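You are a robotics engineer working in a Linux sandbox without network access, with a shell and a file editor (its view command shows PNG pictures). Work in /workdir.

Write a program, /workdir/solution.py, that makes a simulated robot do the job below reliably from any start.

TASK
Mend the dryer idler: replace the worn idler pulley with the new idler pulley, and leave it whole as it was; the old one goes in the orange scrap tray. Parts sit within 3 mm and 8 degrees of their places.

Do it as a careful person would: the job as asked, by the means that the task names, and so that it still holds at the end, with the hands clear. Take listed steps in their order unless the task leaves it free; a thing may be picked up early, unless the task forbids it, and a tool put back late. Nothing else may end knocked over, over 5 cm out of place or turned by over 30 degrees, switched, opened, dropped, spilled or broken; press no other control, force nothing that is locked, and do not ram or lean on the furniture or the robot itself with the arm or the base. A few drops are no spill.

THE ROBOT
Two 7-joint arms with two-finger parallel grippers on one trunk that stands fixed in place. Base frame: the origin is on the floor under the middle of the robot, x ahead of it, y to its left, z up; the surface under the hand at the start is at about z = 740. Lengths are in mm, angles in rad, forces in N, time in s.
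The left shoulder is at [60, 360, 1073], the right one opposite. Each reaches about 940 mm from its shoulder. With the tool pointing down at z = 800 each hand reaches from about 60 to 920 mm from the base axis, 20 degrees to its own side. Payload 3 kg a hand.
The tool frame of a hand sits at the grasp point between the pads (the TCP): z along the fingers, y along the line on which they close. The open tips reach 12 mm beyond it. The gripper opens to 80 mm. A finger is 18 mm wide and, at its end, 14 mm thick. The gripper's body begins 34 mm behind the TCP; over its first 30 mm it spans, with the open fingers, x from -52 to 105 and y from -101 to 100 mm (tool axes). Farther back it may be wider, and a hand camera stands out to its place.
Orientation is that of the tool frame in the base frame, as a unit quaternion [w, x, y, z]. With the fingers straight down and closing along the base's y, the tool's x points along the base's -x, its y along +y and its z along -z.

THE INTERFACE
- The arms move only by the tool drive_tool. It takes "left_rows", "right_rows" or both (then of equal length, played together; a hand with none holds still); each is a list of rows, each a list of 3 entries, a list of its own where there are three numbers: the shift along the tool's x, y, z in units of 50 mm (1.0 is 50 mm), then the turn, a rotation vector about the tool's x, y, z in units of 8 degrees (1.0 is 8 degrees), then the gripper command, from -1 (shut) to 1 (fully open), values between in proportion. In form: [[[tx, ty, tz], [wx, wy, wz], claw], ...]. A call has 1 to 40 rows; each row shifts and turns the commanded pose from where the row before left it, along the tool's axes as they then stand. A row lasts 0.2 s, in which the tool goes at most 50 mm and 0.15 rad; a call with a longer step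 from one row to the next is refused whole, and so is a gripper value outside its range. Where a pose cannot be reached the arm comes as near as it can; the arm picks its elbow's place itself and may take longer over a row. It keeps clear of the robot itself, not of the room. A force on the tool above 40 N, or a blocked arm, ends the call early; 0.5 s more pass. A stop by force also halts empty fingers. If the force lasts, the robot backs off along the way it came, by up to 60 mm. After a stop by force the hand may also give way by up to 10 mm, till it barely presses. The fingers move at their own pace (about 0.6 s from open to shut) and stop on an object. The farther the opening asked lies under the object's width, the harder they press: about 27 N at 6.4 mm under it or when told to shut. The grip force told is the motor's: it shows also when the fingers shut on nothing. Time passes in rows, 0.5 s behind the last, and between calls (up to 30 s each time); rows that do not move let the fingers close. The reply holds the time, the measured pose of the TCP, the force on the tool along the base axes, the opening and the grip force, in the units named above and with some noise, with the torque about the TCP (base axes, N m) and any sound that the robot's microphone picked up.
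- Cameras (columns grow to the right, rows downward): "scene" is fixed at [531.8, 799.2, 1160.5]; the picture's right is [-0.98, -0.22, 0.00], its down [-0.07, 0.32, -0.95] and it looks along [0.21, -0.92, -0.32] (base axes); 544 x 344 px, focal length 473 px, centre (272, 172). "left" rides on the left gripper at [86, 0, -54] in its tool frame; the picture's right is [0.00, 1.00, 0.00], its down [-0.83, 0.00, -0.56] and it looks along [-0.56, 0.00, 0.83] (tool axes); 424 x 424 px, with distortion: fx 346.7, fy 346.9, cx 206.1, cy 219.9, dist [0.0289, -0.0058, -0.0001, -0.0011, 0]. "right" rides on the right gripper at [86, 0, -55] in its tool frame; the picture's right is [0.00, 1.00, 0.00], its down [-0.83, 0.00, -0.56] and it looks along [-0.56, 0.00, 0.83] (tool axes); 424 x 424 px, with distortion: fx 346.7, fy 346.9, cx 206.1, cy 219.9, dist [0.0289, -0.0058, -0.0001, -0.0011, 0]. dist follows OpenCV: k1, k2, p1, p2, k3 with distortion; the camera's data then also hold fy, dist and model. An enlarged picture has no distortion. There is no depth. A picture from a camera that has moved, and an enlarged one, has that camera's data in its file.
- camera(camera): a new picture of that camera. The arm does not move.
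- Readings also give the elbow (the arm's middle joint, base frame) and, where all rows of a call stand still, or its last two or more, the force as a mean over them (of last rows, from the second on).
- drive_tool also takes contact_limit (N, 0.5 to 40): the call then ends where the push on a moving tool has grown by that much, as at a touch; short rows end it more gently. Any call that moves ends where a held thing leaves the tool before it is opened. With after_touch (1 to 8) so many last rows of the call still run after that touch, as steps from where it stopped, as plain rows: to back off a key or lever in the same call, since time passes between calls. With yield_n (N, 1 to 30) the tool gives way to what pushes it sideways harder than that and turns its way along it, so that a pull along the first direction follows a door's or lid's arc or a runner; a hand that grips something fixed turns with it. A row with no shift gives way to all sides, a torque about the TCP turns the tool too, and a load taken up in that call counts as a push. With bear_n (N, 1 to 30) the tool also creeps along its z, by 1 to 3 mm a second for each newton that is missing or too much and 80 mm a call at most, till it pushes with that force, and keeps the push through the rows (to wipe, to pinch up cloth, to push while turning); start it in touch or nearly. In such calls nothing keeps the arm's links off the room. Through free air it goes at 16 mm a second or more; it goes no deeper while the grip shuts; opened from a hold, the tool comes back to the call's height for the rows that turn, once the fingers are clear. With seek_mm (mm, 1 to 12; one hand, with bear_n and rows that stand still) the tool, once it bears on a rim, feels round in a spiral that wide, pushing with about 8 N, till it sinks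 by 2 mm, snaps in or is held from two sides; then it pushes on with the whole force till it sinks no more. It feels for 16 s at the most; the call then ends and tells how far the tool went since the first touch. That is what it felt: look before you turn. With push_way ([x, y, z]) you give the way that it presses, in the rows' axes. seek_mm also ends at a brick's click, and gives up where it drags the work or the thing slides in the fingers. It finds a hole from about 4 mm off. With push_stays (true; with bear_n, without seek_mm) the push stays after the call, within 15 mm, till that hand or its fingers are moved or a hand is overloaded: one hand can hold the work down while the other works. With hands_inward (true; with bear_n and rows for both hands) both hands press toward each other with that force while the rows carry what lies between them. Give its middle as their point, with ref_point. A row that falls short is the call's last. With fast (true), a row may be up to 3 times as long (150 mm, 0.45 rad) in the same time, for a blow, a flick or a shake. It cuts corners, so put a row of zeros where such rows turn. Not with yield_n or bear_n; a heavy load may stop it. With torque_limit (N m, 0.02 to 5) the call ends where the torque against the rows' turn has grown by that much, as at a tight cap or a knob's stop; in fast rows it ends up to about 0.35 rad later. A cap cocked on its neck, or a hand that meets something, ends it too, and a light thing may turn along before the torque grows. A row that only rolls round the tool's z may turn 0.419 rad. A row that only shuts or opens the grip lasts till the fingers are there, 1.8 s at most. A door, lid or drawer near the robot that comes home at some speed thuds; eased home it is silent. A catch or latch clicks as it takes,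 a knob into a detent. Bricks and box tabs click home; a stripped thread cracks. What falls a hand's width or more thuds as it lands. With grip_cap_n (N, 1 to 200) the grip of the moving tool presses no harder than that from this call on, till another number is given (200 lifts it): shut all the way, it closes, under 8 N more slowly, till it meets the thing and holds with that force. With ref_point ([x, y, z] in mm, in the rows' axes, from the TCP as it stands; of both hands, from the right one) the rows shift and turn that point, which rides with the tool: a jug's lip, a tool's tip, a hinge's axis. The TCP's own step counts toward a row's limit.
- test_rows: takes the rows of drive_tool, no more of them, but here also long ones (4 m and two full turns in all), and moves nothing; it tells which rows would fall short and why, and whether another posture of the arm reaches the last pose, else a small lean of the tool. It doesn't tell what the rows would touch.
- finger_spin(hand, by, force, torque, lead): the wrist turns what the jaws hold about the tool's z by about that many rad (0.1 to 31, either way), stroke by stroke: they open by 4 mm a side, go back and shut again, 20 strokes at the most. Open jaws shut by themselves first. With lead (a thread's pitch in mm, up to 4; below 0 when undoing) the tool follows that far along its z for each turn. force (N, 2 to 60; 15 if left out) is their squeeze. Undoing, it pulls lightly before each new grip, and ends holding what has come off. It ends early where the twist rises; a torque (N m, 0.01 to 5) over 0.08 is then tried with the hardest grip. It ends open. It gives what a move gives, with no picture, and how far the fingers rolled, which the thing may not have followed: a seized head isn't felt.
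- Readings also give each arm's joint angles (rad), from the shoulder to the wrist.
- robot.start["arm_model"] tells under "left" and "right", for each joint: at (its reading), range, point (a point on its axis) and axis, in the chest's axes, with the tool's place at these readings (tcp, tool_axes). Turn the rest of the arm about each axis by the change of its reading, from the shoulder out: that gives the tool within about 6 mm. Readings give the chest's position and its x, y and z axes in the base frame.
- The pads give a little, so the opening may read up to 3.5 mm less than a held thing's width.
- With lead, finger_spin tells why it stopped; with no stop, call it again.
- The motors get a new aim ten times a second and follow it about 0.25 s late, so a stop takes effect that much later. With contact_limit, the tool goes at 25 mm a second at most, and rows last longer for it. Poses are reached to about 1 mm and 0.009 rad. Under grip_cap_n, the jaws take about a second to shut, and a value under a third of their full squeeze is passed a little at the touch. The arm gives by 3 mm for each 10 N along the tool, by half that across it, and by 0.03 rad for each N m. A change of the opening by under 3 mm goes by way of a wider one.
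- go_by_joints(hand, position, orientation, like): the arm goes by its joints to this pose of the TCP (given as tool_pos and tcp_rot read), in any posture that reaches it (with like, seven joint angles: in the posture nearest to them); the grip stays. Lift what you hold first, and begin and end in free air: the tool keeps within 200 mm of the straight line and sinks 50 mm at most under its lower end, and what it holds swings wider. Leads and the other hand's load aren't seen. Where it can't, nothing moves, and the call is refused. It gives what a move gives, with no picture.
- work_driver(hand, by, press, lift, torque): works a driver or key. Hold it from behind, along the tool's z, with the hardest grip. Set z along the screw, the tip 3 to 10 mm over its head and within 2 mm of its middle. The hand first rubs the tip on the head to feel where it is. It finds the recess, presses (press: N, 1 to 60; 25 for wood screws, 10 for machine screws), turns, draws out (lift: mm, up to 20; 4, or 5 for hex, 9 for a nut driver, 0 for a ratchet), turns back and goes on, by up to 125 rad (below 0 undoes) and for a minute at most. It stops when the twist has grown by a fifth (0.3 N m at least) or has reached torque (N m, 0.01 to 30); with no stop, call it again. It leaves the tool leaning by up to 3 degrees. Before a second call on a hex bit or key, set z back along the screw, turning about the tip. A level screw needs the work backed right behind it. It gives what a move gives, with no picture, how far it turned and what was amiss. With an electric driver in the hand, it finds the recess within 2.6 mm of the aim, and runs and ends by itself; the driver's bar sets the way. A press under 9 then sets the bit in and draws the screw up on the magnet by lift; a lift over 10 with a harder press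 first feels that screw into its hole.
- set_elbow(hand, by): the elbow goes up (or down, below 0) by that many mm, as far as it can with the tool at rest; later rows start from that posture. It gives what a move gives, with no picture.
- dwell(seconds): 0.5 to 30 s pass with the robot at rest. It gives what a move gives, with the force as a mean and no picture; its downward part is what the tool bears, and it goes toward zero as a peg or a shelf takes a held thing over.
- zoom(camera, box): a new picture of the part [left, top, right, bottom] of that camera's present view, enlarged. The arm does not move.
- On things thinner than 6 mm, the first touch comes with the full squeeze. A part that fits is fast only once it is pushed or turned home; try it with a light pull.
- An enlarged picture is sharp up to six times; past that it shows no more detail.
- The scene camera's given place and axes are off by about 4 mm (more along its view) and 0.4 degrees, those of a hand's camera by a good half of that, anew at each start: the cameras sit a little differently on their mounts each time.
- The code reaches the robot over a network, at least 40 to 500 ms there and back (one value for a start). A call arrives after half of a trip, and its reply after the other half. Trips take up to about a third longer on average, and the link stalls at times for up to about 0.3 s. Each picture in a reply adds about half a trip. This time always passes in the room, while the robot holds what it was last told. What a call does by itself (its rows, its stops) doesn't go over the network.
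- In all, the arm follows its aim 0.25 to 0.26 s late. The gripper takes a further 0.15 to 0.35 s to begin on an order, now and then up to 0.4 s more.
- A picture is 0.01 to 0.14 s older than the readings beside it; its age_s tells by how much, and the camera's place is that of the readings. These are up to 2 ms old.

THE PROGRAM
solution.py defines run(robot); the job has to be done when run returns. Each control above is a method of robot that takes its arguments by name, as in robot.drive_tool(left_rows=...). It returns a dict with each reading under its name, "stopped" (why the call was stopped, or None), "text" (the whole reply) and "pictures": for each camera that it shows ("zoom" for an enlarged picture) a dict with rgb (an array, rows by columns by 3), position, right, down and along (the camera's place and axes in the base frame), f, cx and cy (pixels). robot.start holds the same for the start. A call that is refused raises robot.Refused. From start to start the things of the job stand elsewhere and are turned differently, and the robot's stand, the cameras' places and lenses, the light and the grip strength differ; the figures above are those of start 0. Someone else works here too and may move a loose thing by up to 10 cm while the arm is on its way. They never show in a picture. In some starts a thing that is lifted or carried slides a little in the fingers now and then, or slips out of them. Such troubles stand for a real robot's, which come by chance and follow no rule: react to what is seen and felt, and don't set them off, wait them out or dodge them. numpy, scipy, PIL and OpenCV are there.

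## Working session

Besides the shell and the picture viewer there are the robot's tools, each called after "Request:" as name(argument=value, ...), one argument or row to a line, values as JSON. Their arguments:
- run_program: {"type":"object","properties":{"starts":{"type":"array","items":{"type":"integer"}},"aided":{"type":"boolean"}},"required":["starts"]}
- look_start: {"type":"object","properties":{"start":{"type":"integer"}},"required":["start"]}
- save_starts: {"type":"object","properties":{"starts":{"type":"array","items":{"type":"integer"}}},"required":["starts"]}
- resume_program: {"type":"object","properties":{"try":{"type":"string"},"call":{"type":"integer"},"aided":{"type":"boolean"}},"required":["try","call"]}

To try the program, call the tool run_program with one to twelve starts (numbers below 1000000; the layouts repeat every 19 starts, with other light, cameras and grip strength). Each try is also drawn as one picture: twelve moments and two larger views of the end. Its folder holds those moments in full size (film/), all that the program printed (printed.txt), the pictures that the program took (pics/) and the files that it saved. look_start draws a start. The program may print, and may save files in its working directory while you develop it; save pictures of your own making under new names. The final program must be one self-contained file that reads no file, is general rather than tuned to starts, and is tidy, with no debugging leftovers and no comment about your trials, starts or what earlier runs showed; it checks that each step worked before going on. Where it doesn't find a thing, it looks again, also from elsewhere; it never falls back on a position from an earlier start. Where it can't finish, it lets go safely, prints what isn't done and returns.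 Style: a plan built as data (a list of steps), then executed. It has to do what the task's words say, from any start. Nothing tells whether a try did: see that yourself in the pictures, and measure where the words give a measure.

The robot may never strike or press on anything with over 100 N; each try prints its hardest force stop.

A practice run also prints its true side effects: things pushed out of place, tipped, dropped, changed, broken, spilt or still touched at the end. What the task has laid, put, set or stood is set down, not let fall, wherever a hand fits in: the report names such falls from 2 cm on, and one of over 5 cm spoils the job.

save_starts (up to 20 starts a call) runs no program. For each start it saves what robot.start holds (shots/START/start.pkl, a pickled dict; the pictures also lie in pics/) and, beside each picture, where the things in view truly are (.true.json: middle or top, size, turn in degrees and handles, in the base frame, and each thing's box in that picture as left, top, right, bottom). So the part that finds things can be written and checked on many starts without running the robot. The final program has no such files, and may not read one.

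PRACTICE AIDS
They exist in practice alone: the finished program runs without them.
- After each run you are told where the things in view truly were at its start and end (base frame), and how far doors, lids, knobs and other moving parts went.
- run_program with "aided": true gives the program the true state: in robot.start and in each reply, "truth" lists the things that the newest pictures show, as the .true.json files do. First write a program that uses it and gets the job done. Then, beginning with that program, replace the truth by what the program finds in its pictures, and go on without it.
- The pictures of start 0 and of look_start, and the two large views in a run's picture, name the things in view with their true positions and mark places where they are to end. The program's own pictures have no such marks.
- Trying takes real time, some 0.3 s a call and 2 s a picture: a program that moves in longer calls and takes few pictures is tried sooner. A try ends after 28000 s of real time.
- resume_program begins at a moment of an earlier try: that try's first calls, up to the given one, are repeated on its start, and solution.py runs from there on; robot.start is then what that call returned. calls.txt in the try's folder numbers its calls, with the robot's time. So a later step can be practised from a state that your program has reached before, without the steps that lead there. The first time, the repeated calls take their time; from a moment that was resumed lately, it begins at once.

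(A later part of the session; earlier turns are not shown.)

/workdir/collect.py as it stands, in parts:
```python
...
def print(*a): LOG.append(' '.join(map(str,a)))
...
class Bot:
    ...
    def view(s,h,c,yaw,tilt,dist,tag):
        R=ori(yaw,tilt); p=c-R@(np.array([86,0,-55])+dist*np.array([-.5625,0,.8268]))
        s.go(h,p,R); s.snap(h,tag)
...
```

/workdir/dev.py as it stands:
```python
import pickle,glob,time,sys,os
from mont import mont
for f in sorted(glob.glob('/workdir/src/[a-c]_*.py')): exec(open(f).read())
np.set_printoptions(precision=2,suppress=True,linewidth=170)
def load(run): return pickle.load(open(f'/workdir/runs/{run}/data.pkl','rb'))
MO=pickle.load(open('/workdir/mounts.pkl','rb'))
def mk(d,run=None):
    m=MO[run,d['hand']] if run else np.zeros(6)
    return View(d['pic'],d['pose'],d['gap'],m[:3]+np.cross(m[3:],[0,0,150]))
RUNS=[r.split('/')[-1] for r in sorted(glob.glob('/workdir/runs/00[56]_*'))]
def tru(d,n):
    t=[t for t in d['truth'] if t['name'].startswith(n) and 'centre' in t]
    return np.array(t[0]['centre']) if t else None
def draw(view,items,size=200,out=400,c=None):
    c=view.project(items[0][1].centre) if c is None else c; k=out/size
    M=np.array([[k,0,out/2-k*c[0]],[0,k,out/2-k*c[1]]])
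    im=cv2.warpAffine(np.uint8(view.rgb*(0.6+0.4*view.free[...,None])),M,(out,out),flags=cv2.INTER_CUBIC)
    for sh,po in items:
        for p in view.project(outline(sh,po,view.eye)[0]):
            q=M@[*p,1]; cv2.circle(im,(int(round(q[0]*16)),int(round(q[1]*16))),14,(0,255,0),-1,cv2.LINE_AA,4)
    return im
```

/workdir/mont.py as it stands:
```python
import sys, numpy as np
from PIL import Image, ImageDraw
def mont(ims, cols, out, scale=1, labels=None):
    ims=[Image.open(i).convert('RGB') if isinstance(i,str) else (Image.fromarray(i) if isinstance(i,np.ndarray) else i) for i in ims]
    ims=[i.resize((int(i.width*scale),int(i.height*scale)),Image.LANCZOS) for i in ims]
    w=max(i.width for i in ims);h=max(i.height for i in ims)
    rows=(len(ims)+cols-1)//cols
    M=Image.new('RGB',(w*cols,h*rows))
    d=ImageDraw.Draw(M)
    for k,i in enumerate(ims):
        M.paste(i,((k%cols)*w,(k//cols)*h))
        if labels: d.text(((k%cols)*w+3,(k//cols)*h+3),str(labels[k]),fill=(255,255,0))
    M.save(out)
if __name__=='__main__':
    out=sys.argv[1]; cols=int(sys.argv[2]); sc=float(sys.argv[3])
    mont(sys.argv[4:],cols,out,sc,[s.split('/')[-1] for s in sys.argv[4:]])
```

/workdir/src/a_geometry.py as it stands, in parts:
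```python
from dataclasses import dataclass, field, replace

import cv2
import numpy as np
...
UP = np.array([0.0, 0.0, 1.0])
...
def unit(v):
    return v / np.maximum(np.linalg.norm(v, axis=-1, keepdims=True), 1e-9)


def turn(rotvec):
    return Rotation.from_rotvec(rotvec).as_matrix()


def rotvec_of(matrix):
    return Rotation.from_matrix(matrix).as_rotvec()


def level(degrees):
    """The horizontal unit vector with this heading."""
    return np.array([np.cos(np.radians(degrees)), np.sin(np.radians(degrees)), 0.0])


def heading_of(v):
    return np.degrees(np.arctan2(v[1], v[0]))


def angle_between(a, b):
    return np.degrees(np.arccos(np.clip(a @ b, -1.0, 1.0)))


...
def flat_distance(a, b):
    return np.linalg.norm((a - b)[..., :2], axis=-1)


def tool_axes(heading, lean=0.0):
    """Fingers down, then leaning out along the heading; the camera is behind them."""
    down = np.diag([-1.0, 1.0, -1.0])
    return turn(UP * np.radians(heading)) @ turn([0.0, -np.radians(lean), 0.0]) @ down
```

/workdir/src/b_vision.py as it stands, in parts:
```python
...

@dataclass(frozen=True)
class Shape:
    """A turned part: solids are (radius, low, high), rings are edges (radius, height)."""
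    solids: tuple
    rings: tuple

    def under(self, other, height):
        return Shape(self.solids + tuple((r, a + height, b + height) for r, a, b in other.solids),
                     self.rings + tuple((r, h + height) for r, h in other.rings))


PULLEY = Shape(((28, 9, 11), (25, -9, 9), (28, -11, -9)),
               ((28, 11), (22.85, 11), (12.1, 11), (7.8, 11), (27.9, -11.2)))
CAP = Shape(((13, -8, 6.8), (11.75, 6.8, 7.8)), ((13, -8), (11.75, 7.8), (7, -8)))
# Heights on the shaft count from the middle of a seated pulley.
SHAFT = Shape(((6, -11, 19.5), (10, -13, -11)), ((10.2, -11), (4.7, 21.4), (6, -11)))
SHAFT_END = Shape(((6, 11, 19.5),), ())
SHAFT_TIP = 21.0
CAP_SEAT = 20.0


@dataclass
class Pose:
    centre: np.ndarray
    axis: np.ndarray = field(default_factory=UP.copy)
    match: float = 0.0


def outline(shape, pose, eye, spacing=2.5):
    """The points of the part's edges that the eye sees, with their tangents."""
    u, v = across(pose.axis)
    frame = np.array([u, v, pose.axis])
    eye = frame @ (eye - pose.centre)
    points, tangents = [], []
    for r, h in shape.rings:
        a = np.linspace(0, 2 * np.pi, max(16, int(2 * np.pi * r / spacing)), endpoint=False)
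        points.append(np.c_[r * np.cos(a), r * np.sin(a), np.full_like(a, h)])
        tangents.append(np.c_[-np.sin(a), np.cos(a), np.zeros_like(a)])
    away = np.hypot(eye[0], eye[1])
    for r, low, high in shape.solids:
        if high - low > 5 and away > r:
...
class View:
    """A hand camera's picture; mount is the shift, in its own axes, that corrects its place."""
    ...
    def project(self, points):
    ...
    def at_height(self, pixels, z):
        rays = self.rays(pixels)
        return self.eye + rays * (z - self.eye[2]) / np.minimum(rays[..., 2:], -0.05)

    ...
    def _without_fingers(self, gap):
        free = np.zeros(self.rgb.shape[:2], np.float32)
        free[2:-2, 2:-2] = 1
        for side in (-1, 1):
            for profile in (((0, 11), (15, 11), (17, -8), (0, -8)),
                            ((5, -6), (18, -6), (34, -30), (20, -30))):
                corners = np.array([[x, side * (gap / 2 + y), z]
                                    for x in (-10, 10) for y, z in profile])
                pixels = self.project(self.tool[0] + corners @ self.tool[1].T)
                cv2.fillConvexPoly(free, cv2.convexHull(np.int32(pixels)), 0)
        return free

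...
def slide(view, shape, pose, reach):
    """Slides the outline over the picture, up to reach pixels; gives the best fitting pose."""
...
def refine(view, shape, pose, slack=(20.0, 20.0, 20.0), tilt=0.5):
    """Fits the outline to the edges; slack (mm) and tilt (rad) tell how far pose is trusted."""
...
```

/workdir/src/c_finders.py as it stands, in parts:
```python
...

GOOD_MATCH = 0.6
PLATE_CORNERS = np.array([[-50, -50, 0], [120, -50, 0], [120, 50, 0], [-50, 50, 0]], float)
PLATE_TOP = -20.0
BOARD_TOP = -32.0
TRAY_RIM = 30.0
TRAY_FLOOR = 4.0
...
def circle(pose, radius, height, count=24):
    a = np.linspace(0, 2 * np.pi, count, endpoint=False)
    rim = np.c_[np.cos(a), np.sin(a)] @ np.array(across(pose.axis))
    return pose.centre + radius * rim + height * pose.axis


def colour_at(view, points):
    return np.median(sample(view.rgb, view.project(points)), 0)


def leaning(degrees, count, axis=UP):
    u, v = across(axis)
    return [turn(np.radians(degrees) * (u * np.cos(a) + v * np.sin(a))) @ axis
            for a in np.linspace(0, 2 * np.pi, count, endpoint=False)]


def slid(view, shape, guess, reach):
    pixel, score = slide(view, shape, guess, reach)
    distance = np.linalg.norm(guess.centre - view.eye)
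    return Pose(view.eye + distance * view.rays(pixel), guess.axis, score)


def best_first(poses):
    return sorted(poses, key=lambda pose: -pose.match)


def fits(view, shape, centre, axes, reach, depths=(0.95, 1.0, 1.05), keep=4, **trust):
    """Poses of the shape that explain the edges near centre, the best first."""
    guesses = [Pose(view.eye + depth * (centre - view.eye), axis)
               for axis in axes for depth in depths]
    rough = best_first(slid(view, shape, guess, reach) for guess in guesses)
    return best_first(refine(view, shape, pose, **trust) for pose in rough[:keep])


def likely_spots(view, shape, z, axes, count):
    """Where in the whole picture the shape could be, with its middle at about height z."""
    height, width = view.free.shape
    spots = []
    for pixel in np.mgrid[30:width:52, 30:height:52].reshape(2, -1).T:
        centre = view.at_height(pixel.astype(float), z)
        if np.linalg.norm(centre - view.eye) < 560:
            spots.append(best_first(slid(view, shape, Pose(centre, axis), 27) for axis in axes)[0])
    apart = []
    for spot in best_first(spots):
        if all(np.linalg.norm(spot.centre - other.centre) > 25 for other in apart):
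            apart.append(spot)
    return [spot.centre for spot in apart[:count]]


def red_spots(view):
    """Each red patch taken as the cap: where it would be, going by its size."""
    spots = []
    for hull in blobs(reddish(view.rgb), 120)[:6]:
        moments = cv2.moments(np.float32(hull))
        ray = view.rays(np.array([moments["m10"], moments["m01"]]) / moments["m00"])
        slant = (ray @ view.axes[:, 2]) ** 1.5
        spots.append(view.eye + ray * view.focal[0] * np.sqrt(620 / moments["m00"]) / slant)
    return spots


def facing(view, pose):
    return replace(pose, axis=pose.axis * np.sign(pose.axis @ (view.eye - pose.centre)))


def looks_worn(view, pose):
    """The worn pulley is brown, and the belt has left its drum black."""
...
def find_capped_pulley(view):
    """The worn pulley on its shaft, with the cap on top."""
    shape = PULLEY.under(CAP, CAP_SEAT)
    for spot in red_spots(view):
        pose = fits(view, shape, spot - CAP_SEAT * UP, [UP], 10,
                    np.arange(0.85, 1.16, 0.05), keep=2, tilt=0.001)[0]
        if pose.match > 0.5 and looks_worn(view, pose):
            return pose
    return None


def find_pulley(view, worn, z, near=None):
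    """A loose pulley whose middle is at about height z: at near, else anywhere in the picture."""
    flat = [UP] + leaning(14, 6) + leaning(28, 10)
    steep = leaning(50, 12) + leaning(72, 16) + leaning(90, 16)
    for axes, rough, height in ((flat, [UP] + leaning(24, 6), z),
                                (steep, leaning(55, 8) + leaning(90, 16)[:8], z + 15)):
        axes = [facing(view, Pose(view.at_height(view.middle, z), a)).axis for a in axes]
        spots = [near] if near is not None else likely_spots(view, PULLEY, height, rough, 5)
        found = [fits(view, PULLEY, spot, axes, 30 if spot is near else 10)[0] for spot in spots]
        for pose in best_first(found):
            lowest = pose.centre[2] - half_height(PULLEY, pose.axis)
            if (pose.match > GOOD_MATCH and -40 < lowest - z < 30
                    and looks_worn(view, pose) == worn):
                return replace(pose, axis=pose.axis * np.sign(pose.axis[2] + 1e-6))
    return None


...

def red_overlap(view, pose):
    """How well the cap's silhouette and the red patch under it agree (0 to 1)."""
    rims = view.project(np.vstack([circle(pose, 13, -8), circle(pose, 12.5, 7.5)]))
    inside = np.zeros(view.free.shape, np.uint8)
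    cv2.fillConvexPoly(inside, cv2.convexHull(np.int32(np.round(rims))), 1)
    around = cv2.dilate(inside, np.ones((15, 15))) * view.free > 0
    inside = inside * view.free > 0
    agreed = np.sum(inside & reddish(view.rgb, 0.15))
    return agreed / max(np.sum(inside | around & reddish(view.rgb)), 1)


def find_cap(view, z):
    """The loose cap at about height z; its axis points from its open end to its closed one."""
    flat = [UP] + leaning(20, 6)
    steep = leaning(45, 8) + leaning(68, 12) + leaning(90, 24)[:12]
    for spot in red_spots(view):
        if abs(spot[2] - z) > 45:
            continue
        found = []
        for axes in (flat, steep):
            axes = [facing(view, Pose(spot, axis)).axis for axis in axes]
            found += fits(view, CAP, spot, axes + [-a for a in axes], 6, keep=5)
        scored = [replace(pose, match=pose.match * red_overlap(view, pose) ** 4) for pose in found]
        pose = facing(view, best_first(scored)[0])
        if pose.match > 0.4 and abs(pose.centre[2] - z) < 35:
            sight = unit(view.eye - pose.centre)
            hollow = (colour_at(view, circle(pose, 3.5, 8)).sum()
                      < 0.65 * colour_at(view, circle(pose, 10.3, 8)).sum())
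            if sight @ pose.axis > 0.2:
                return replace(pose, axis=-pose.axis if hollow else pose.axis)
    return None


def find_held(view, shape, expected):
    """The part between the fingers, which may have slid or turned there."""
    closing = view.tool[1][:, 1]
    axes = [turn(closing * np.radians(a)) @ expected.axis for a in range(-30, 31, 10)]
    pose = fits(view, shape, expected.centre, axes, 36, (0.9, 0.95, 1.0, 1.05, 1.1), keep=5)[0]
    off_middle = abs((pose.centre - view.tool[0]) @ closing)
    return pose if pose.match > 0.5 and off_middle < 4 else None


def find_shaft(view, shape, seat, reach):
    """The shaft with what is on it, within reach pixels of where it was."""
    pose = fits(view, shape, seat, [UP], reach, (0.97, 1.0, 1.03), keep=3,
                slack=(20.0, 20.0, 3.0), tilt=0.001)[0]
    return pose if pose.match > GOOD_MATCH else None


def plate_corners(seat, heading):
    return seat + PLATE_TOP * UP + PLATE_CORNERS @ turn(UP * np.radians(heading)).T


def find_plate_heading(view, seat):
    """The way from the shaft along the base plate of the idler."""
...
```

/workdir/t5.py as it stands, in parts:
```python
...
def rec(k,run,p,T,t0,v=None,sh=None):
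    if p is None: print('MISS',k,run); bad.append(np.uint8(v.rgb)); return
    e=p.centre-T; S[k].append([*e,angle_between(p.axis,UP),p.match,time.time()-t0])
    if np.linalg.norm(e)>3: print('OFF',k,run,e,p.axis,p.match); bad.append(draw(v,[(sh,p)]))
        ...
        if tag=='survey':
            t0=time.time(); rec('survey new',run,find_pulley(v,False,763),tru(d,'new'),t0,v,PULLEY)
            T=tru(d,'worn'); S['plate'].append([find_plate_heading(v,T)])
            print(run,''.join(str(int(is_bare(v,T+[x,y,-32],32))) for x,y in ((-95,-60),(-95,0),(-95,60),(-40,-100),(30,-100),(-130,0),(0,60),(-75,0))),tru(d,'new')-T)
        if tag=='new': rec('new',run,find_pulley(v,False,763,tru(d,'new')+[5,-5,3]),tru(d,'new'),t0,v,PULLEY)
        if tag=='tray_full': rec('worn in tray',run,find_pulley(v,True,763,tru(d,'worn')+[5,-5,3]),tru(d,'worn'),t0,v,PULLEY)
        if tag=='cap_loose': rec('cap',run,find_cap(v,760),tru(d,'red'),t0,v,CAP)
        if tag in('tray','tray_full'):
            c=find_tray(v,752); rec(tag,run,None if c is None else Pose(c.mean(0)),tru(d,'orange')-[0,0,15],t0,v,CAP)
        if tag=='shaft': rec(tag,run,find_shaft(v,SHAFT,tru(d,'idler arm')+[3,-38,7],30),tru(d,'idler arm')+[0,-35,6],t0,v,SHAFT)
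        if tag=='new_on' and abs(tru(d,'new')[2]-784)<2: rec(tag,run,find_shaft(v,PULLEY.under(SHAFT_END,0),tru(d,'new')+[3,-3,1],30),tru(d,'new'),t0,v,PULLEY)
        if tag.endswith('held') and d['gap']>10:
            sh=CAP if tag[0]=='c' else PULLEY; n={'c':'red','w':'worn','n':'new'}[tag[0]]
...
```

```bash
cd /workdir && python - <<'E'
import re
p='src/b_vision.py'; s=open(p).read()
s=s.replace('''CAP = Shape(((13, -8, 6.8), (11.75, 6.8, 7.8)), ((13, -8), (11.75, 7.8), (7, -8)))''','''CAP = Shape(((12.9, -7.6, 6.6), (11.4, 6.6, 8)), ((12.85, -7.7), (12.9, 6.6), (11.4, 8), (7, -8)))''')
s=s.replace('''SHAFT = Shape(((6, -11, 19.5), (10, -13, -11)), ((10.2, -11), (4.7, 21.4), (6, -11)))
SHAFT_END = Shape(((6, 11, 19.5),), ())''','''SHAFT = Shape(((6, -11, 17), (6.4, 17, 19.5), (10.2, -13, -11)),
              ((10.4, -11.5), (6.4, 19.3), (4.7, 21.2)))
SHAFT_END = Shape(((6, 11, 17), (6.4, 17, 19.5)), ((6.4, 19.3),))''')
s=s.replace("pixels = self.project(self.tool[0] + corners @ self.tool[1].T)","pixels = self.project(self.tool.place(corners))")
s=s.replace('''@dataclass
class Pose:
    centre: np.ndarray
    axis: np.ndarray = field(default_factory=UP.copy)
    match: float = 0.0


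''','')
s=s.replace('''    def under(self, other, height):''','''    @property
    def radius(self):
        return max(r for r, _, _ in self.solids)

    @property
    def top(self):
        return max(high for _, _, high in self.solids)

    def half_height(self, axis):
        return self.top * abs(axis[2]) + self.radius * np.hypot(axis[0], axis[1])

    def under(self, other, height):''')
open(p,'w').write(s)

p='src/a_geometry.py'; s=open(p).read()
s=s.replace("from dataclasses import dataclass, field, replace\n","from dataclasses import dataclass, field, replace\nfrom typing import Callable\n")
s+='''

@dataclass(frozen=True)
class Pose:
    """Where a round part is, and how well a picture bore that out."""
    centre: np.ndarray
    axis: np.ndarray = field(default_factory=UP.copy)
    match: float = 0.0

    @property
    def tilt(self):
        return angle_between(self.axis, UP)


@dataclass(frozen=True)
class Tool:
    """A pose of a hand's TCP."""
    position: np.ndarray
    axes: np.ndarray

    @property
    def heading(self):
        return heading_of(np.cross(self.axes[:, 1], UP))

    def shifted(self, by):
        return Tool(self.position + by, self.axes)

    def backed(self, distance):
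        return self.shifted(-distance * self.axes[:, 2])

    def place(self, points):
        return self.position + points @ self.axes.T

    def to_base(self, pose):
        return Pose(self.place(pose.centre), self.axes @ pose.axis)

    def to_tool(self, pose):
        return Pose((pose.centre - self.position) @ self.axes, pose.axis @ self.axes)


def between(a, b, step):
    """Tool poses from a (left out) to b; the wrist turns by way of straight ahead."""
    first, last = np.radians([a.heading, b.heading])
    rest = turn(-first * UP) @ a.axes
    tip = rotvec_of(turn(-last * UP) @ b.axes @ rest.T)
    way = b.position - a.position
    count = int(max(np.linalg.norm(way) / step, (abs(last - first) + np.linalg.norm(tip)) / 0.12))
    return [Tool(a.position + s * way, turn((first + s * (last - first)) * UP) @ turn(s * tip) @ rest)
            for s in np.linspace(0, 1, count + 2)[1:]]
'''
open(p,'w').write(s)

p='src/c_finders.py'; s=open(p).read()
a=s.index('def likely_spots'); b=s.index('def red_spots')
s=s[:a]+'''def shows_face(view, pose):
    return abs(unit(view.eye - pose.centre) @ pose.axis) > 0.35


def likely_spots(view, shape, z, axes, count):
    """Where in the whole picture the shape could be, with its middle at about height z."""
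    height, width = view.free.shape
    spots = []
    for pixel in np.mgrid[30:width:52, 30:height:52].reshape(2, -1).T:
        centre = view.at_height(pixel.astype(float), z)
        if np.linalg.norm(centre - view.eye) < 520:
            guesses = [Pose(centre, axis) for axis in axes]
            spots += [slid(view, shape, pose, 27) for pose in guesses if shows_face(view, pose)]
    apart = []
    for spot in best_first(spots):
        if all(np.linalg.norm(spot.centre - other.centre) > 25 for other in apart):
            apart.append(spot)
    return [spot.centre for spot in apart[:count]]


'''+s[b:]
a=s.index('def find_pulley'); b=s.index('def red_overlap')
s=s[:a]+'''def find_pulley(view, board, near, worn):
    """The worn or the new pulley, lying flat or not: at near, else anywhere in the picture."""
    flat = [UP] + leaning(14, 6) + leaning(28, 10)
    steep = leaning(50, 12) + leaning(72, 16) + leaning(90, 16)[:8]

    def searches():
        if near is not None:
            yield [near], flat, 30
        yield likely_spots(view, PULLEY, board + 14, [UP] + leaning(24, 6), 5), flat, 10
        yield likely_spots(view, PULLEY, board + 26, steep[:12:2] + steep[-8:], 5), steep, 10

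    for spots, axes, reach in searches():
        found = []
        for spot in spots:
            facing_us = [axis for axis in axes if shows_face(view, Pose(spot, axis))]
            found += fits(view, PULLEY, spot, [facing(view, Pose(spot, axis)).axis
                                               for axis in facing_us], reach)[:1]
        for pose in best_first(found):
            lowest = pose.centre[2] - PULLEY.half_height(pose.axis)
            if (pose.match > GOOD_MATCH and -30 < lowest - board < 65 and shows_face(view, pose)
                    and looks_worn(view, pose) == worn):
                return replace(pose, axis=pose.axis * np.sign(pose.axis[2] + 1e-6))
    return None


'''+s[b:]
s=s.replace('''def find_cap(view, z):
    """The loose cap at about height z; its axis points from its open end to its closed one."""''','''def find_cap(view, board, near):
    """The cap, near or elsewhere; its axis points from its open end to its closed one."""''')
s=s.replace('''    for spot in red_spots(view):
        if abs(spot[2] - z) > 45:
            continue
''','''    spots = [spot for spot in red_spots(view) if -50 < spot[2] - board < 100]
    if near is not None:
        spots.sort(key=lambda spot: np.linalg.norm(spot - near))
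    for spot in spots:
''')
s=s.replace("if pose.match > 0.4 and abs(pose.centre[2] - z) < 35:","if pose.match > 0.4 and -25 < pose.centre[2] - board < 80:")
a=s.index('def find_held'); b=s.index('def plate_corners')
s=s[:a]+'''def find_held(view, shape, expected):
    """The part between the fingers, which may have slid or turned there."""
    closing = view.tool.axes[:, 1]
    axes = [turn(closing * np.radians(a)) @ expected.axis for a in range(-30, 31, 10)]
    found = fits(view, shape, expected.centre, axes, 36, (0.9, 0.95, 1.0, 1.05, 1.1), keep=5)
    found.append(refine(view, shape, expected))
    found = [pose for pose in found
             if pose.match > 0.5 and abs((pose.centre - view.tool.position) @ closing) < 6]
    if shape is CAP:
        found = [replace(pose, match=pose.match * red_overlap(view, pose) ** 2) for pose in found]
    return best_first(found)[0] if found else None


def find_shaft(view, shape, seat, reach):
    """The shaft with what is on it, within reach pixels of where it was."""
    pixel, _ = slide(view, shape, Pose(seat), reach)
    pose = refine(view, shape, Pose(view.at_height(pixel, seat[2])), (20.0, 20.0, 0.2), 0.001)
    return pose if pose.match > 0.5 else None


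'''+s[b:]
open(p,'w').write(s)

p='dev.py'; s=open(p).read()
s=s.replace("View(d['pic'],d['pose'],","View(d['pic'],Tool(*d['pose']),")
open(p,'w').write(s)
p='t5.py'; s=open(p).read()
s=s.replace("find_pulley(v,False,763)","find_pulley(v,752,None,False)").replace("find_pulley(v,False,763,tru(d,'new')+[5,-5,3])","find_pulley(v,752,tru(d,'new')+[5,-5,3],False)").replace("find_pulley(v,True,763,tru(d,'worn')+[5,-5,3])","find_pulley(v,752,tru(d,'worn')+[5,-5,3],True)").replace("find_cap(v,760)","find_cap(v,752,None)")
s=s.replace("if tag.endswith('held') and d['gap']>10:","if tag=='idler': t0=time.time(); rec('cap on',run,find_cap(v,752,None),tru(d,'red'),t0,v,CAP)\n        if tag=='worn': t0=time.time(); rec('worn on',run,find_pulley(v,752,tru(d,'worn')+[5,-5,3],True),tru(d,'worn'),t0,v,PULLEY)\n        if tag=='done': t0=time.time(); rec('cap done',run,find_cap(v,752,None),tru(d,'red'),t0,v,CAP)\n        if tag.endswith(('held','open')) and d['gap']>10:")
s=s.replace("            print(run,''.join","            if 0: print(run,''.join").replace("[3,-38,7]","[3,-38,6]").replace("[3,-3,1]","[3,-3,0]")
open(p,'w').write(s)
E
time python t5.py
```

```text
OFF cap on 005_start1 [-1.49  1.18  2.84] [ 0.   -0.02  1.  ] 0.6610307961389009
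OFF cap on 005_start1 [-0.08 -1.87  2.75] [-0.01  0.01  1.  ] 0.7171231253542049
OFF cap on 005_start1 [ 2.64  1.94 -3.2 ] [0.03 0.   1.  ] 0.7806082508875292
OFF cap 005_start1 [ 1.45 -0.53 -2.63] [ 0.02 -0.    1.  ] 0.8492768282579582
OFF cap on 005_start2 [-1.65  1.71  2.78] [-0.01 -0.02  1.  ] 0.6720616022620303
OFF cap on 005_start2 [-0.45 -1.26  2.91] [-0.01  0.01  1.  ] 0.6967765279254537
OFF cap 005_start2 [ 2.43 -0.09 -3.53] [0.01 0.01 1.  ] 0.7755716963056739
OFF cap_held 005_start2 [6.45 0.76 5.43] [ 0.44 -0.01  0.9 ] 0.2871435053591989
OFF cap done 005_start2 [ 1.67  0.36 -3.16] [0.04 0.01 1.  ] 0.664730910613389
OFF cap on 005_start7 [-1.81  0.99  2.61] [0.03 0.   1.  ] 0.6483793026082774
OFF cap 005_start7 [ 1.85  0.77 -3.31] [0.03 0.   1.  ] 0.8709215392870433
OFF cap 005_start7 [ 1.41  0.55 -3.65] [0.03 0.   1.  ] 0.8413180726583191
OFF cap done 005_start7 [170.16 -24.28  -9.36] [-0.88  0.14  0.46] 0.797282735427384
OFF cap 006_start22 [ 1.51 -0.25 -2.96] [ 0.01 -0.    1.  ] 0.8012116634692891
OFF survey new 006_start23 [ 2.98 -1.57 -3.76] [-0.03  0.01  1.  ] 0.9416552782058716
OFF survey new 006_start24 [-1.58 -0.33  2.85] [-0.02  0.    1.  ] 0.8845924735069275
OFF cap on 006_start24 [-1.63  0.9   2.61] [ 0.02 -0.01  1.  ] 0.674960401520594
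OFF tray 006_start25 [-4.72 -1.15  0.  ] [0. 0. 1.] 0.0
OFF worn on 006_start25 [-2.21  4.5   0.06] [-0.  0.  1.] 0.9191789627075195
OFF worn on 006_start25 [-5.02 -1.82 -0.26] [-0.01  0.    1.  ] 0.8892896771430969
OFF worn on 006_start25 [-4.38  1.27 -2.14] [-0.  0.  1.] 0.920815110206604
OFF worn on 006_start25 [-5.13  1.83 -0.06] [0.   0.01 1.  ] 0.8889013528823853
OFF worn_open 006_start25 [-4.47  1.82 -0.34] [0. 0. 1.] 0.8986123204231262
OFF worn_held 006_start25 [-4.81  1.89 -0.16] [0. 0. 1.] 0.9344924092292786
OFF worn in tray 006_start25 [-5.12 -2.54  0.28] [-0.01  0.    1.  ] 0.9611384868621826
OFF tray_full 006_start25 [-4.54 -1.53  0.  ] [0. 0. 1.] 0.0
OFF cap_open 006_start27 [ 2.58 -0.64 -1.54] [-0.01 -0.    1.  ] 0.5723131995321489
OFF cap 006_start27 [ 1.82 -0.37 -2.87] [ 0.02 -0.01  1.  ] 0.7135091232691797
OFF tray 006_start27 [ 3.64 -0.11  0.  ] [0. 0. 1.] 0.0
OFF worn on 006_start27 [-1.01  1.01  6.28] [ 0. -0.  1.] 0.9154912233352661
OFF worn on 006_start27 [-1.49 -0.36  5.26] [0. 0. 1.] 0.8977434635162354
OFF worn on 006_start27 [-2.68  1.34  3.98] [-0.    0.01  1.  ] 0.867388129234314
OFF worn on 006_start27 [-1.79  0.83  5.31] [0.   0.01 1.  ] 0.9189921021461487
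OFF worn_open 006_start27 [-1.44  1.21  5.66] [0.   0.01 1.  ] 0.8450037837028503
OFF worn_held 006_start27 [-0.56  0.41  5.73] [-0. -0.  1.] 0.9235531687736511
OFF worn in tray 006_start27 [-0.99  0.03  5.99] [-0.  0.  1.] 0.9572370052337646
OFF tray_full 006_start27 [3.91 0.3  0.  ] [0. 0. 1.] 0.0
OFF cap 006_start27 [ 2.25 -0.06 -3.55] [ 0.01 -0.02  1.  ] 0.7401220184136604
OFF new 006_start28 [3.82 2.26 0.28] [0. 0. 1.] 0.9367882013320923
MISS new_open 006_start28
OFF worn on 006_start33 [ 81.04 -71.81 -32.88] [-0.1   0.19  0.98] 0.6216388940811157
OFF survey new 006_start35 [-1.36  1.44  3.49] [-0.01 -0.4   0.92] 0.8110311627388
OFF cap on 006_start35 [-3.    2.22  4.36] [-0.25  0.14  0.96] 0.7050607226007588
OFF cap 006_start35 [ 2.6  -0.1  -4.17] [0.   0.01 1.  ] 0.8098915318559817
survey stack 12 mean [-0.35  0.43  0.11  0.    0.82  0.18] sd [0.48 0.4  0.66 0.  ] minmatch [0.77] maxtilt [0.]
survey new 12 mean [-0.18  0.42  0.43  4.92  0.89  1.45] sd [1.19 0.76 1.8  8.53] minmatch [0.81] maxtilt [24.55]
plate 12 mean [89.67] sd [0.47] minmatch [] maxtilt []
idler stack 48 mean [-0.01  0.15  0.03  0.    0.86  0.18] sd [0.35 0.38 0.46 0.  ] minmatch [0.76] maxtilt [0.01]
cap on 48 mean [-0.48  0.08  0.94  1.6   0.72  0.44] sd [0.94 0.96 1.52 2.27] minmatch [0.63] maxtilt [16.53]
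cap_open 12 mean [-0.1   0.06 -0.15  1.14  0.76  0.29] sd [0.87 0.34 0.53 0.27] minmatch [0.57] maxtilt [1.65]
cap_held 38 mean [ 0.49 -0.09  0.13  1.42  0.76  0.28] sd [1.11 0.45 1.   4.06] minmatch [0.29] maxtilt [26.01]
cap 22 mean [ 1.07 -0.09 -1.7   0.89  0.81  0.54] sd [0.78 0.38 1.47 0.43] minmatch [0.71] maxtilt [1.69]
tray 12 mean [0.27 0.45 0.   0.   0.   0.  ] sd [1.82 0.69 0.   0.  ] minmatch [0.] maxtilt [0.]
worn on 44 mean [ 1.3  -1.28 -0.35  0.58  0.88  0.31] sd [12.24 10.79  5.21  1.78] minmatch [0.62] maxtilt [12.22]
worn_open 12 mean [-0.52  0.34  0.42  0.23  0.86  0.32] sd [1.3  0.62 1.59 0.09] minmatch [0.77] maxtilt [0.41]
worn_held 12 mean [-0.09  0.11  0.4   0.37  0.89  0.31] sd [1.53 0.69 1.65 0.16] minmatch [0.76] maxtilt [0.6]
worn in tray 12 mean [-0.75 -0.08  0.85  0.58  0.93  0.29] sd [1.35 0.91 1.57 0.34] minmatch [0.87] maxtilt [1.38]
tray_full 12 mean [0.4  0.51 0.   0.   0.   0.3 ] sd [1.79 0.75 0.   0.  ] minmatch [0.] maxtilt [0.]
shaft 12 mean [0.24 0.11 0.   0.   0.77 0.13] sd [0.28 0.4  0.01 0.  ] minmatch [0.65] maxtilt [0.]
new 24 mean [0.15 0.21 0.09 4.57 0.92 0.37] sd [0.84 0.6  0.38 8.84] minmatch [0.86] maxtilt [24.92]
new_open 11 mean [-0.    0.09  0.13  4.56  0.9   0.33] sd [0.32 0.36 0.24 9.3 ] minmatch [0.82] maxtilt [24.75]
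new_held 21 mean [-0.2  -0.1   0.17  3.67  0.85  0.33] sd [0.32 0.44 0.33 8.27] minmatch [0.78] maxtilt [24.35]
new_on 9 mean [-0.12 -0.11  0.12  0.    0.94  0.13] sd [0.37 0.37 0.05 0.  ] minmatch [0.91] maxtilt [0.01]
cap done 7 mean [24.99 -3.37 -3.08 10.79  0.73  0.59] sd [59.27  8.54  2.66 21.21] minmatch [0.66] maxtilt [62.74]
real	2m10.166s
user	2m7.615s
sys	0m2.241s
```

```bash
cd /workdir && cat > t8.py <<'E'
from dev import *
ims=[]
def g(run,tag): return [(mk(d,run),d) for d in load(run) if d['tag']==tag]
for v,d in g('005_start2','cap_held'):
    p=find_held(v,CAP,Pose(v.tool.position-8*UP)); print(p,d['gap'])
    if p and p.tilt>10: ims.append(draw(v,[(CAP,p)],200))
for v,d in g('005_start7','done'):
    p=find_cap(v,752,None); print(p,red_spots(v)); ims.append(draw(v,[(CAP,p)],424,c=np.array([212,212])))
for v,d in g('006_start33','worn'):
    T=tru(d,'worn'); p=find_pulley(v,752,T+[5,-5,3],True)
    if np.linalg.norm(p.centre-T)>5:
        ims.append(draw(v,[(PULLEY,p)],424,c=np.array([212,212])))
        q=fits(v,PULLEY,T,[UP],10)[0]; print(q,colour_at(v,circle(q,25.5,11)),looks_worn(v,q))
for v,d in g('006_start35','idler'):
    p=find_cap(v,752,None)
    if p.tilt>8: ims.append(draw(v,[(CAP,p)],100))
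for v,d in g('006_start28','new_open'): ims.append(np.uint8(v.rgb))
for v,d in g('006_start35','cap_loose'): ims.append(draw(v,[(CAP,find_cap(v,752,None))],100))
mont(ims,4,'v/a.png',0.9)
E
python t8.py
```

```text
Pose(centre=array([760.  , -94.54, 828.33]), axis=array([-0.,  0.,  1.]), match=np.float64(0.6149008429682816)) 25.0
Pose(centre=array([ 760.33, -205.81,  771.17]), axis=array([-0.01, -0.  ,  1.  ]), match=np.float64(0.7808400236168801)) 25.0
Pose(centre=array([ 712.32, -230.64,  823.67]), axis=array([-0.,  0.,  1.]), match=np.float64(0.6154458564517319)) 25.1
Pose(centre=array([766.45, -94.24, 825.43]), axis=array([ 0.44, -0.01,  0.9 ]), match=np.float64(0.2871435053591989)) 25.1
Pose(centre=array([884.16,  29.72, 797.64]), axis=array([-0.88,  0.14,  0.46]), match=np.float64(0.797282735427384)) [array([728.96,  54.25, 782.19]), array([935.17,  25.59, 769.68])]
Pose(centre=array([760.4 , -95.03, 783.54]), axis=array([-0., -0.,  1.]), match=0.8243576288223267) [132.5  106.59  83.75] True
```

View /workdir/v/a.png

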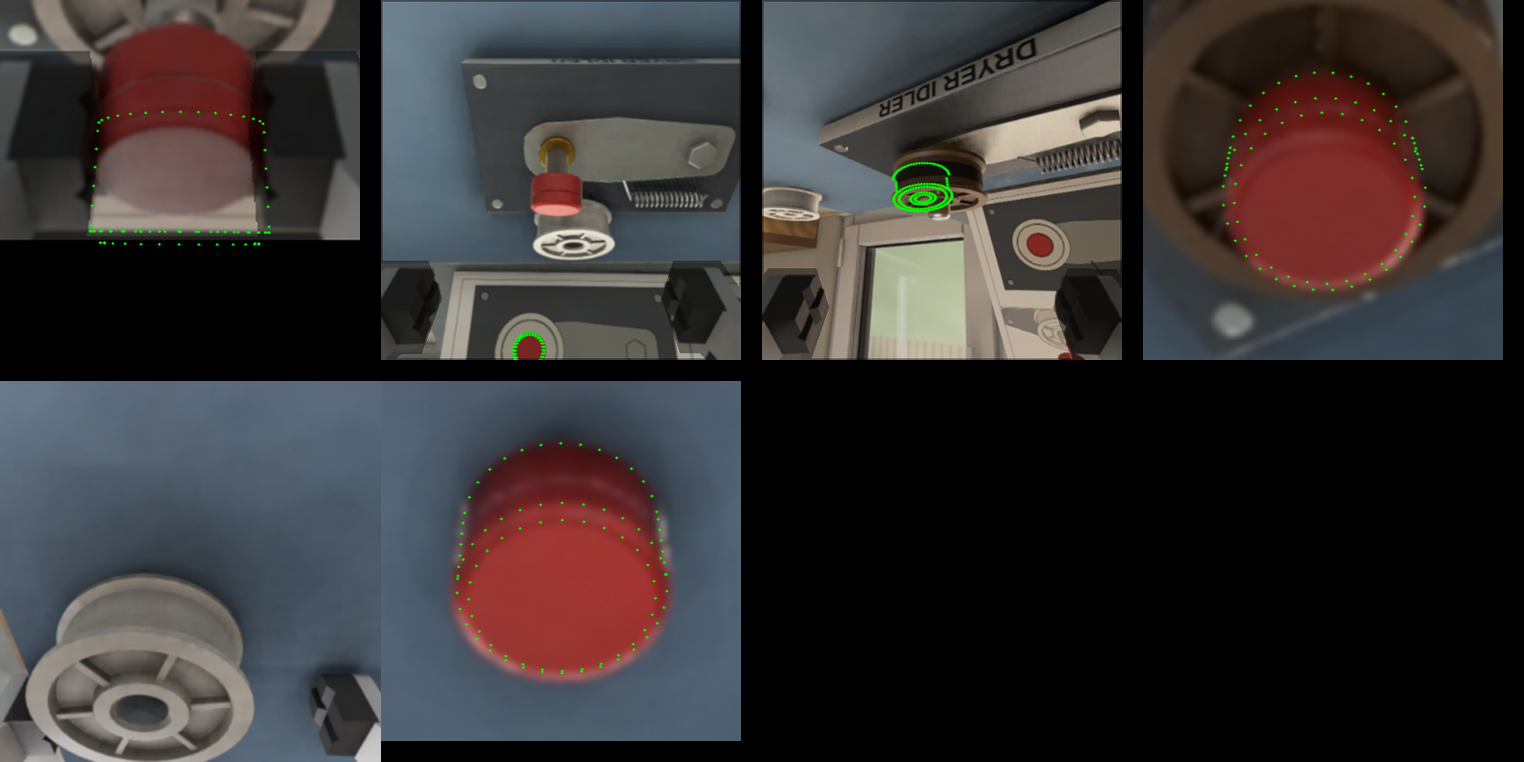

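```bash
cd /workdir && python - <<'E'
p='src/c_finders.py'; s=open(p).read()
a=s.index('def fits'); b=s.index('def shows_face')
s=s[:a]+'''def fits(view, shape, centre, axes, reach, depths=(0.95, 1.0, 1.05), keep=4, **trust):
    """Poses of the shape that explain the edges near centre, the best first."""
    centres = [view.eye + depth * (centre - view.eye) for depth in depths]
    rough = [best_first(slid(view, shape, Pose(c, axis), reach) for c in centres)[0]
             for axis in axes]
    rough = rough[:1] + best_first(rough[1:])[:keep]
    return best_first(refine(view, shape, pose, **trust) for pose in rough)


'''+s[b:]
s=s.replace('''        pose = fits(view, shape, spot - CAP_SEAT * UP, [UP], 10,
                    np.arange(0.85, 1.16, 0.05), keep=2, tilt=0.001)[0]
        if pose.match > 0.5 and looks_worn(view, pose):''','''        pose = fits(view, shape, spot - CAP_SEAT * UP, [UP], 10, DEPTHS, tilt=0.001)[0]
        if pose.match > GOOD_MATCH and looks_worn(view, pose):''')
s=s.replace("GOOD_MATCH = 0.6\n","GOOD_MATCH = 0.65\nDEPTHS = (0.82, 0.86, 0.9, 0.95, 1.0, 1.05, 1.1, 1.15)\n")
s=s.replace("def find_pulley(view, board, near, worn):","def find_pulley(view, bench, near, worn):")
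s=s.replace("PULLEY, board + 14,","PULLEY, bench.board + 14,").replace("PULLEY, board + 26, steep[:12:2] + steep[-8:], 5)","PULLEY, bench.board + 26, steep[:12:2] + steep[-8:], 5)")
s=s.replace('''            lowest = pose.centre[2] - PULLEY.half_height(pose.axis)
            if (pose.match > GOOD_MATCH and -30 < lowest - board < 65 and shows_face(view, pose)
''','''            if (pose.match > GOOD_MATCH and bench.could_hold(pose) and shows_face(view, pose)
''')
a=s.index('def find_cap(view'); b=s.index('def find_held')
s=s[:a]+'''def find_cap(view, bench, near):
    """The cap, near or elsewhere; its axis points from its open end to its closed one."""
    flat = [UP] + leaning(20, 6)
    steep = leaning(45, 8) + leaning(68, 12) + leaning(90, 24)[:12]
    spots = [spot for spot in red_spots(view) if abs(spot[2] - bench.board) < 110]
    if near is not None:
        spots.sort(key=lambda spot: np.linalg.norm(spot - near))
    for spot in spots:
        found = []
        for axes, favour in ((flat, 1.1), (steep, 1.0)):
            axes = [facing(view, Pose(spot, axis)).axis for axis in axes]
            found += [replace(pose, match=favour * pose.match * red_overlap(view, pose) ** 4)
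                      for pose in fits(view, CAP, spot, axes + [-a for a in axes], 6, DEPTHS)]
        pose = facing(view, best_first(found)[0])
        if pose.match > 0.35 and bench.could_hold(pose) and shows_face(view, pose):
            hollow = (colour_at(view, circle(pose, 3.5, 8)).sum()
                      < 0.65 * colour_at(view, circle(pose, 10.3, 8)).sum())
            resting = view.at_height(view.project(pose.centre),
                                     bench.board + CAP.half_height(pose.axis))
            centre = resting if abs(resting[2] - pose.centre[2]) < 6 else pose.centre
            return Pose(centre, -pose.axis if hollow else pose.axis, pose.match)
    return None


'''+s[b:]
s=s.replace("(0.9, 0.95, 1.0, 1.05, 1.1), keep=5)","DEPTHS[2:-1], keep=6)")
s=s.replace('''def find_shaft(view, shape, seat, reach):
    """The shaft with what is on it, within reach pixels of where it was."""
    pixel, _ = slide(view, shape, Pose(seat), reach)''','''def find_shaft(view, shape, seat):
    """The shaft with what is on it, close to where it was."""
    pixel, _ = slide(view, shape, Pose(seat), 30)''')
open(p,'w').write(s)
E
cat > src/d_arm.py <<'E'


# ---------------------------------------------------------------- the arms

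CAMERA_PLACE = np.array([86.0, 0.0, -55.0])
CAMERA_SIGHT = np.array([-0.5625, 0.0, 0.8268])
FULL_OPENING = 80.0
MOST_STRETCH = 710.0
MOST_TWIST = 105.0


class Trouble(Exception):
    """Something went wrong that a fresh look and another try may mend."""


class Arm:
    """One arm. Its moves count from the measured pose, so errors don't add up."""

    def __init__(self, robot, name):
        self.robot, self.name = robot, name
        self.side = 1 if name == "left" else -1
        self.shoulder = np.array([60.0, 360.0 * self.side, 1073.0])
        self.home = Tool(np.array([470.0, 390.0 * self.side, 990.0]), tool_axes(0))
        self.reply = robot.start
        self.opening = FULL_OPENING
        self.mount = np.zeros(3)
        self.load = None

    @property
    def tool(self):
        w, x, y, z = self.reply[f"{self.name}_tcp_rot"]
        return Tool(np.array(self.reply[f"{self.name}_tool_pos"], float),
                    Rotation.from_quat([x, y, z, w]).as_matrix())

    @property
    def gap(self):
        return self.reply[f"{self.name}_finger_gap"]

    def heard(self, sound):
        return any("heard" in line and sound in line for line in self.reply["text"].splitlines())

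    def stretch(self, tool):
        """How far the wrist would be from the shoulder."""
        way, along = tool.backed(207).position - self.shoulder, tool.axes[:, 2]
        return np.linalg.norm(way - 88 * unit(way - (way @ along) * along))

    def bearing(self, point):
        return heading_of(point - self.shoulder)

    def drive(self, path, step=30.0, **options):
        """Goes through the poses; tells why it stopped early, if it did."""
        rows, here = [], self.tool
        for goal in path:
            for tool in between(here, goal, step):
                rows.append([((tool.position - here.position) @ here.axes / 50).tolist(),
                             (rotvec_of(here.axes.T @ tool.axes) / np.radians(8)).tolist(),
                             2 * self.opening / FULL_OPENING - 1])
                here = tool
        for first in range(0, len(rows), 40):
            self.reply = self.robot.drive_tool(**{f"{self.name}_rows": rows[first:first + 40]},
                                               **options)
            if self.load and self.gap < self.load.width - 6:
                lost, self.load = self.load, None
                lost.pose = Pose(self.tool.position - (lost.grip + 25) * UP)
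                raise Trouble(f"the {lost.name} slipped out of the fingers")
            if self.reply["stopped"]:
                break
        return self.reply["stopped"]

    def move(self, *path, **options):
        stopped = self.drive(path, **options)
        if stopped:
            raise Trouble(f"the {self.name} arm was {stopped}")

    def settle(self, goal, within=0.8):
        """Goes to the pose and corrects what is left over."""
        for _ in range(4):
            self.move(goal, step=12.0)
            if np.linalg.norm(self.tool.position - goal.position) < within:
                return
        if np.linalg.norm(self.tool.position - goal.position) > 3.5:
            raise Trouble(f"the {self.name} arm falls short")

    def feel(self, by, force, step=3.0):
        """Moves until it touches something; tells whether it did."""
        return bool(self.drive([self.tool.shifted(by)], step, contact_limit=force))

    def press(self, force, **options):
        """Presses straight down with this force."""
        self.drive([self.tool] * 10, bear_n=force, push_way=(-UP @ self.tool.axes).tolist(),
                   **options)

    def grip(self, opening):
        self.opening = min(opening, FULL_OPENING)
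        self.move(self.tool)

    def look(self):
        self.reply = self.robot.camera(camera=self.name)
        return View(self.reply["pictures"][self.name], self.tool, self.gap, self.mount)

    def lookout(self, target, distance, turned=0.0, lean=0.0):
        """A pose within reach that has the target in the middle of the picture."""
        for more in range(0, 36, 4):
            axes = tool_axes(self.bearing(target) * min(more / 8, 1) + turned, lean + more)
            tool = Tool(target - axes @ (CAMERA_PLACE + distance * CAMERA_SIGHT), axes)
            if self.stretch(tool) < MOST_STRETCH - 5:
                return tool
        return None


def grid(xs, ys, z):
    return np.array([[x, y, z] for x in xs for y in ys], float)


def hand_points(opening):
    """The underside of a hand, in its tool frame: fingers, body and camera."""
    fingers = [grid((-9, 0, 9), (-opening / 2 - y, opening / 2 + y), z)
               for y, z in ((0, 12), (7, 12), (14, 12), (18, -6), (26, -18), (34, -30))]
    return np.vstack(fingers + [grid(np.linspace(-52, 40, 8), np.linspace(-101, 101, 15), -34),
                                grid(np.linspace(52, 108, 5), np.linspace(-35, 35, 6), -34)])


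def part_points(shape, pose):
    return np.vstack([circle(pose, shape.radius * share, shape.top * end, 16)
                      for share in (0.0, 0.5, 1.0) for end in (-1, 1)])
E
cat > src/e_bench.py <<'E'


# ---------------------------------------------------------------- the bench

@dataclass(frozen=True)
class Block:
    """An obstacle: a strip from a to b, with a rounded margin and sloping flanks."""
    a: np.ndarray
    b: np.ndarray
    top: float
    half_width: float = 0.0
    margin: float = 0.0

    def distance(self, points):
        way = (self.b - self.a) * [1, 1, 0]
        local = (points - (self.a + self.b) / 2) @ turn(UP * np.radians(heading_of(way)))
        beyond = np.abs(local[..., :2]) - [np.linalg.norm(way) / 2, self.half_width]
        return np.maximum(np.linalg.norm(np.maximum(beyond, 0), axis=-1) - self.margin, 0)

    def clearance(self, points):
        return np.min(points[:, 2] - self.top + 2 * self.distance(points))


@dataclass
class Part:
    """A part to be handled. grip: the TCP's height over its middle; seat: its height on the shaft."""
    name: str
    shape: Shape
    find: Callable
    grip: float
    seat: float
    pose: Pose = None
    in_hand: Pose = None
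    snapped: bool = False

    @property
    def width(self):
        return 2 * self.shape.radius

    @property
    def opening(self):
        return min(self.width + 24, FULL_OPENING)


class Bench:
    """What has been seen of the idler and of what stands round it."""
    REAR = 135.0

    def __init__(self, parts):
        self.parts = parts
        self.seat = None
        self.heading = None
        self.tray = None
        self.bare_spots = []

    @property
    def board(self):
        return self.seat[2] + BOARD_TOP

    def could_hold(self, pose):
        """Whether a loose part could lie there, and not on the leaflet behind the idler."""
        return -15 < pose.centre[2] - self.board < 85 and pose.centre[0] < self.seat[0] + 150

    def on_shaft(self, pose):
        return (flat_distance(pose.centre, self.seat) < 6 and pose.tilt < 20
                and -6 < pose.centre[2] - self.seat[2] < SHAFT_TIP + 6)

    def in_tray(self, pose):
        inside = cv2.pointPolygonTest(np.float32(self.tray[:, :2]), tuple(pose.centre[:2]), True)
        return inside > 20 and pose.tilt < 8 and pose.centre[2] < self.board + TRAY_FLOOR + 16

    def plate(self):
        way = level(self.heading)
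        return Block(self.seat - 50 * way, self.seat + 120 * way, self.seat[2] + PLATE_TOP, 50)

    def blocks(self, without=None):
        """All that a hand has to keep off."""
        if self.seat is None:
            return []
        seat = self.seat
        rear = seat + [self.REAR + 200, 0, 0]
        blocks = [Block(rear - [0, 400, 0], rear + [0, 400, 0], self.board + 400)]
        if not (without and self.on_shaft(without.pose)):
            blocks.append(Block(seat, seat, seat[2] + SHAFT_TIP, margin=7))
        if self.heading is not None:
            way = level(self.heading)
            blocks += [self.plate(), Block(seat, seat + 85 * way, seat[2] - 13, margin=22),
                       Block(seat + 22 * way, seat + 100 * way, seat[2] - 8, 45)]
        if self.tray is not None:
            blocks += [Block(a, b, self.board + TRAY_RIM, margin=3)
                       for a, b in zip(self.tray, np.roll(self.tray, 1, 0))]
        for part in self.parts:
            if part is not without and part.pose is not None and part.in_hand is None:
                centre = part.pose.centre
                blocks.append(Block(centre, centre, centre[2] + part.shape.half_height(
                    part.pose.axis), margin=part.shape.radius))
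        return blocks

    def hazard(self, arm, tool, opening, blocks, floor):
        """How awkward the pose is for this arm; infinite if it is out of reach or touches."""
        stretch = arm.stretch(tool)
        twist = abs(tool.heading - arm.bearing(tool.position))
        points = tool.place(hand_points(opening))
        if stretch > MOST_STRETCH or twist > MOST_TWIST or points[:, 2].min() < floor + 1:
            return np.inf
        clear = np.array([block.clearance(points) for block in blocks])
        if clear.min() < 0:
            return np.inf
        return (np.sum(np.maximum(20 - clear, 0) ** 2) / 40 + max(stretch - 680, 0) ** 2 / 200
                + (twist / 70) ** 2)

    def route(self, arm, goal):
        """A way to the goal over all obstacles; a held part is carried no higher than it must."""
        points = hand_points(arm.gap)
        margin, floor = 14, 48
        if arm.load:
            points = np.vstack([points, part_points(arm.load.shape, arm.load.in_hand)])
            margin, floor = 8, 32
        path = [arm.tool] + between(arm.tool, goal, 15.0 if arm.load else 30.0)
        if self.seat is None:
            return path[1:]
        blocks = self.blocks()
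        lowest = []
        for tool in path:
            placed = tool.place(points)
            clear = min([placed[:, 2].min() - self.board - floor]
                        + [block.clearance(placed) - margin for block in blocks])
            lowest.append(tool.position[2] - clear)
        heights = np.array([max(lowest[max(i - 1, 0):i + 2]) for i in range(len(path))])
        planned = np.array([tool.position[2] for tool in path])
        if arm.load:
            planned[1:-1] = 0
        return [tool.shifted((z - tool.position[2]) * UP)
                for tool, z in zip(path, np.maximum(heights, planned))]
E
```

```text
(no output)
```

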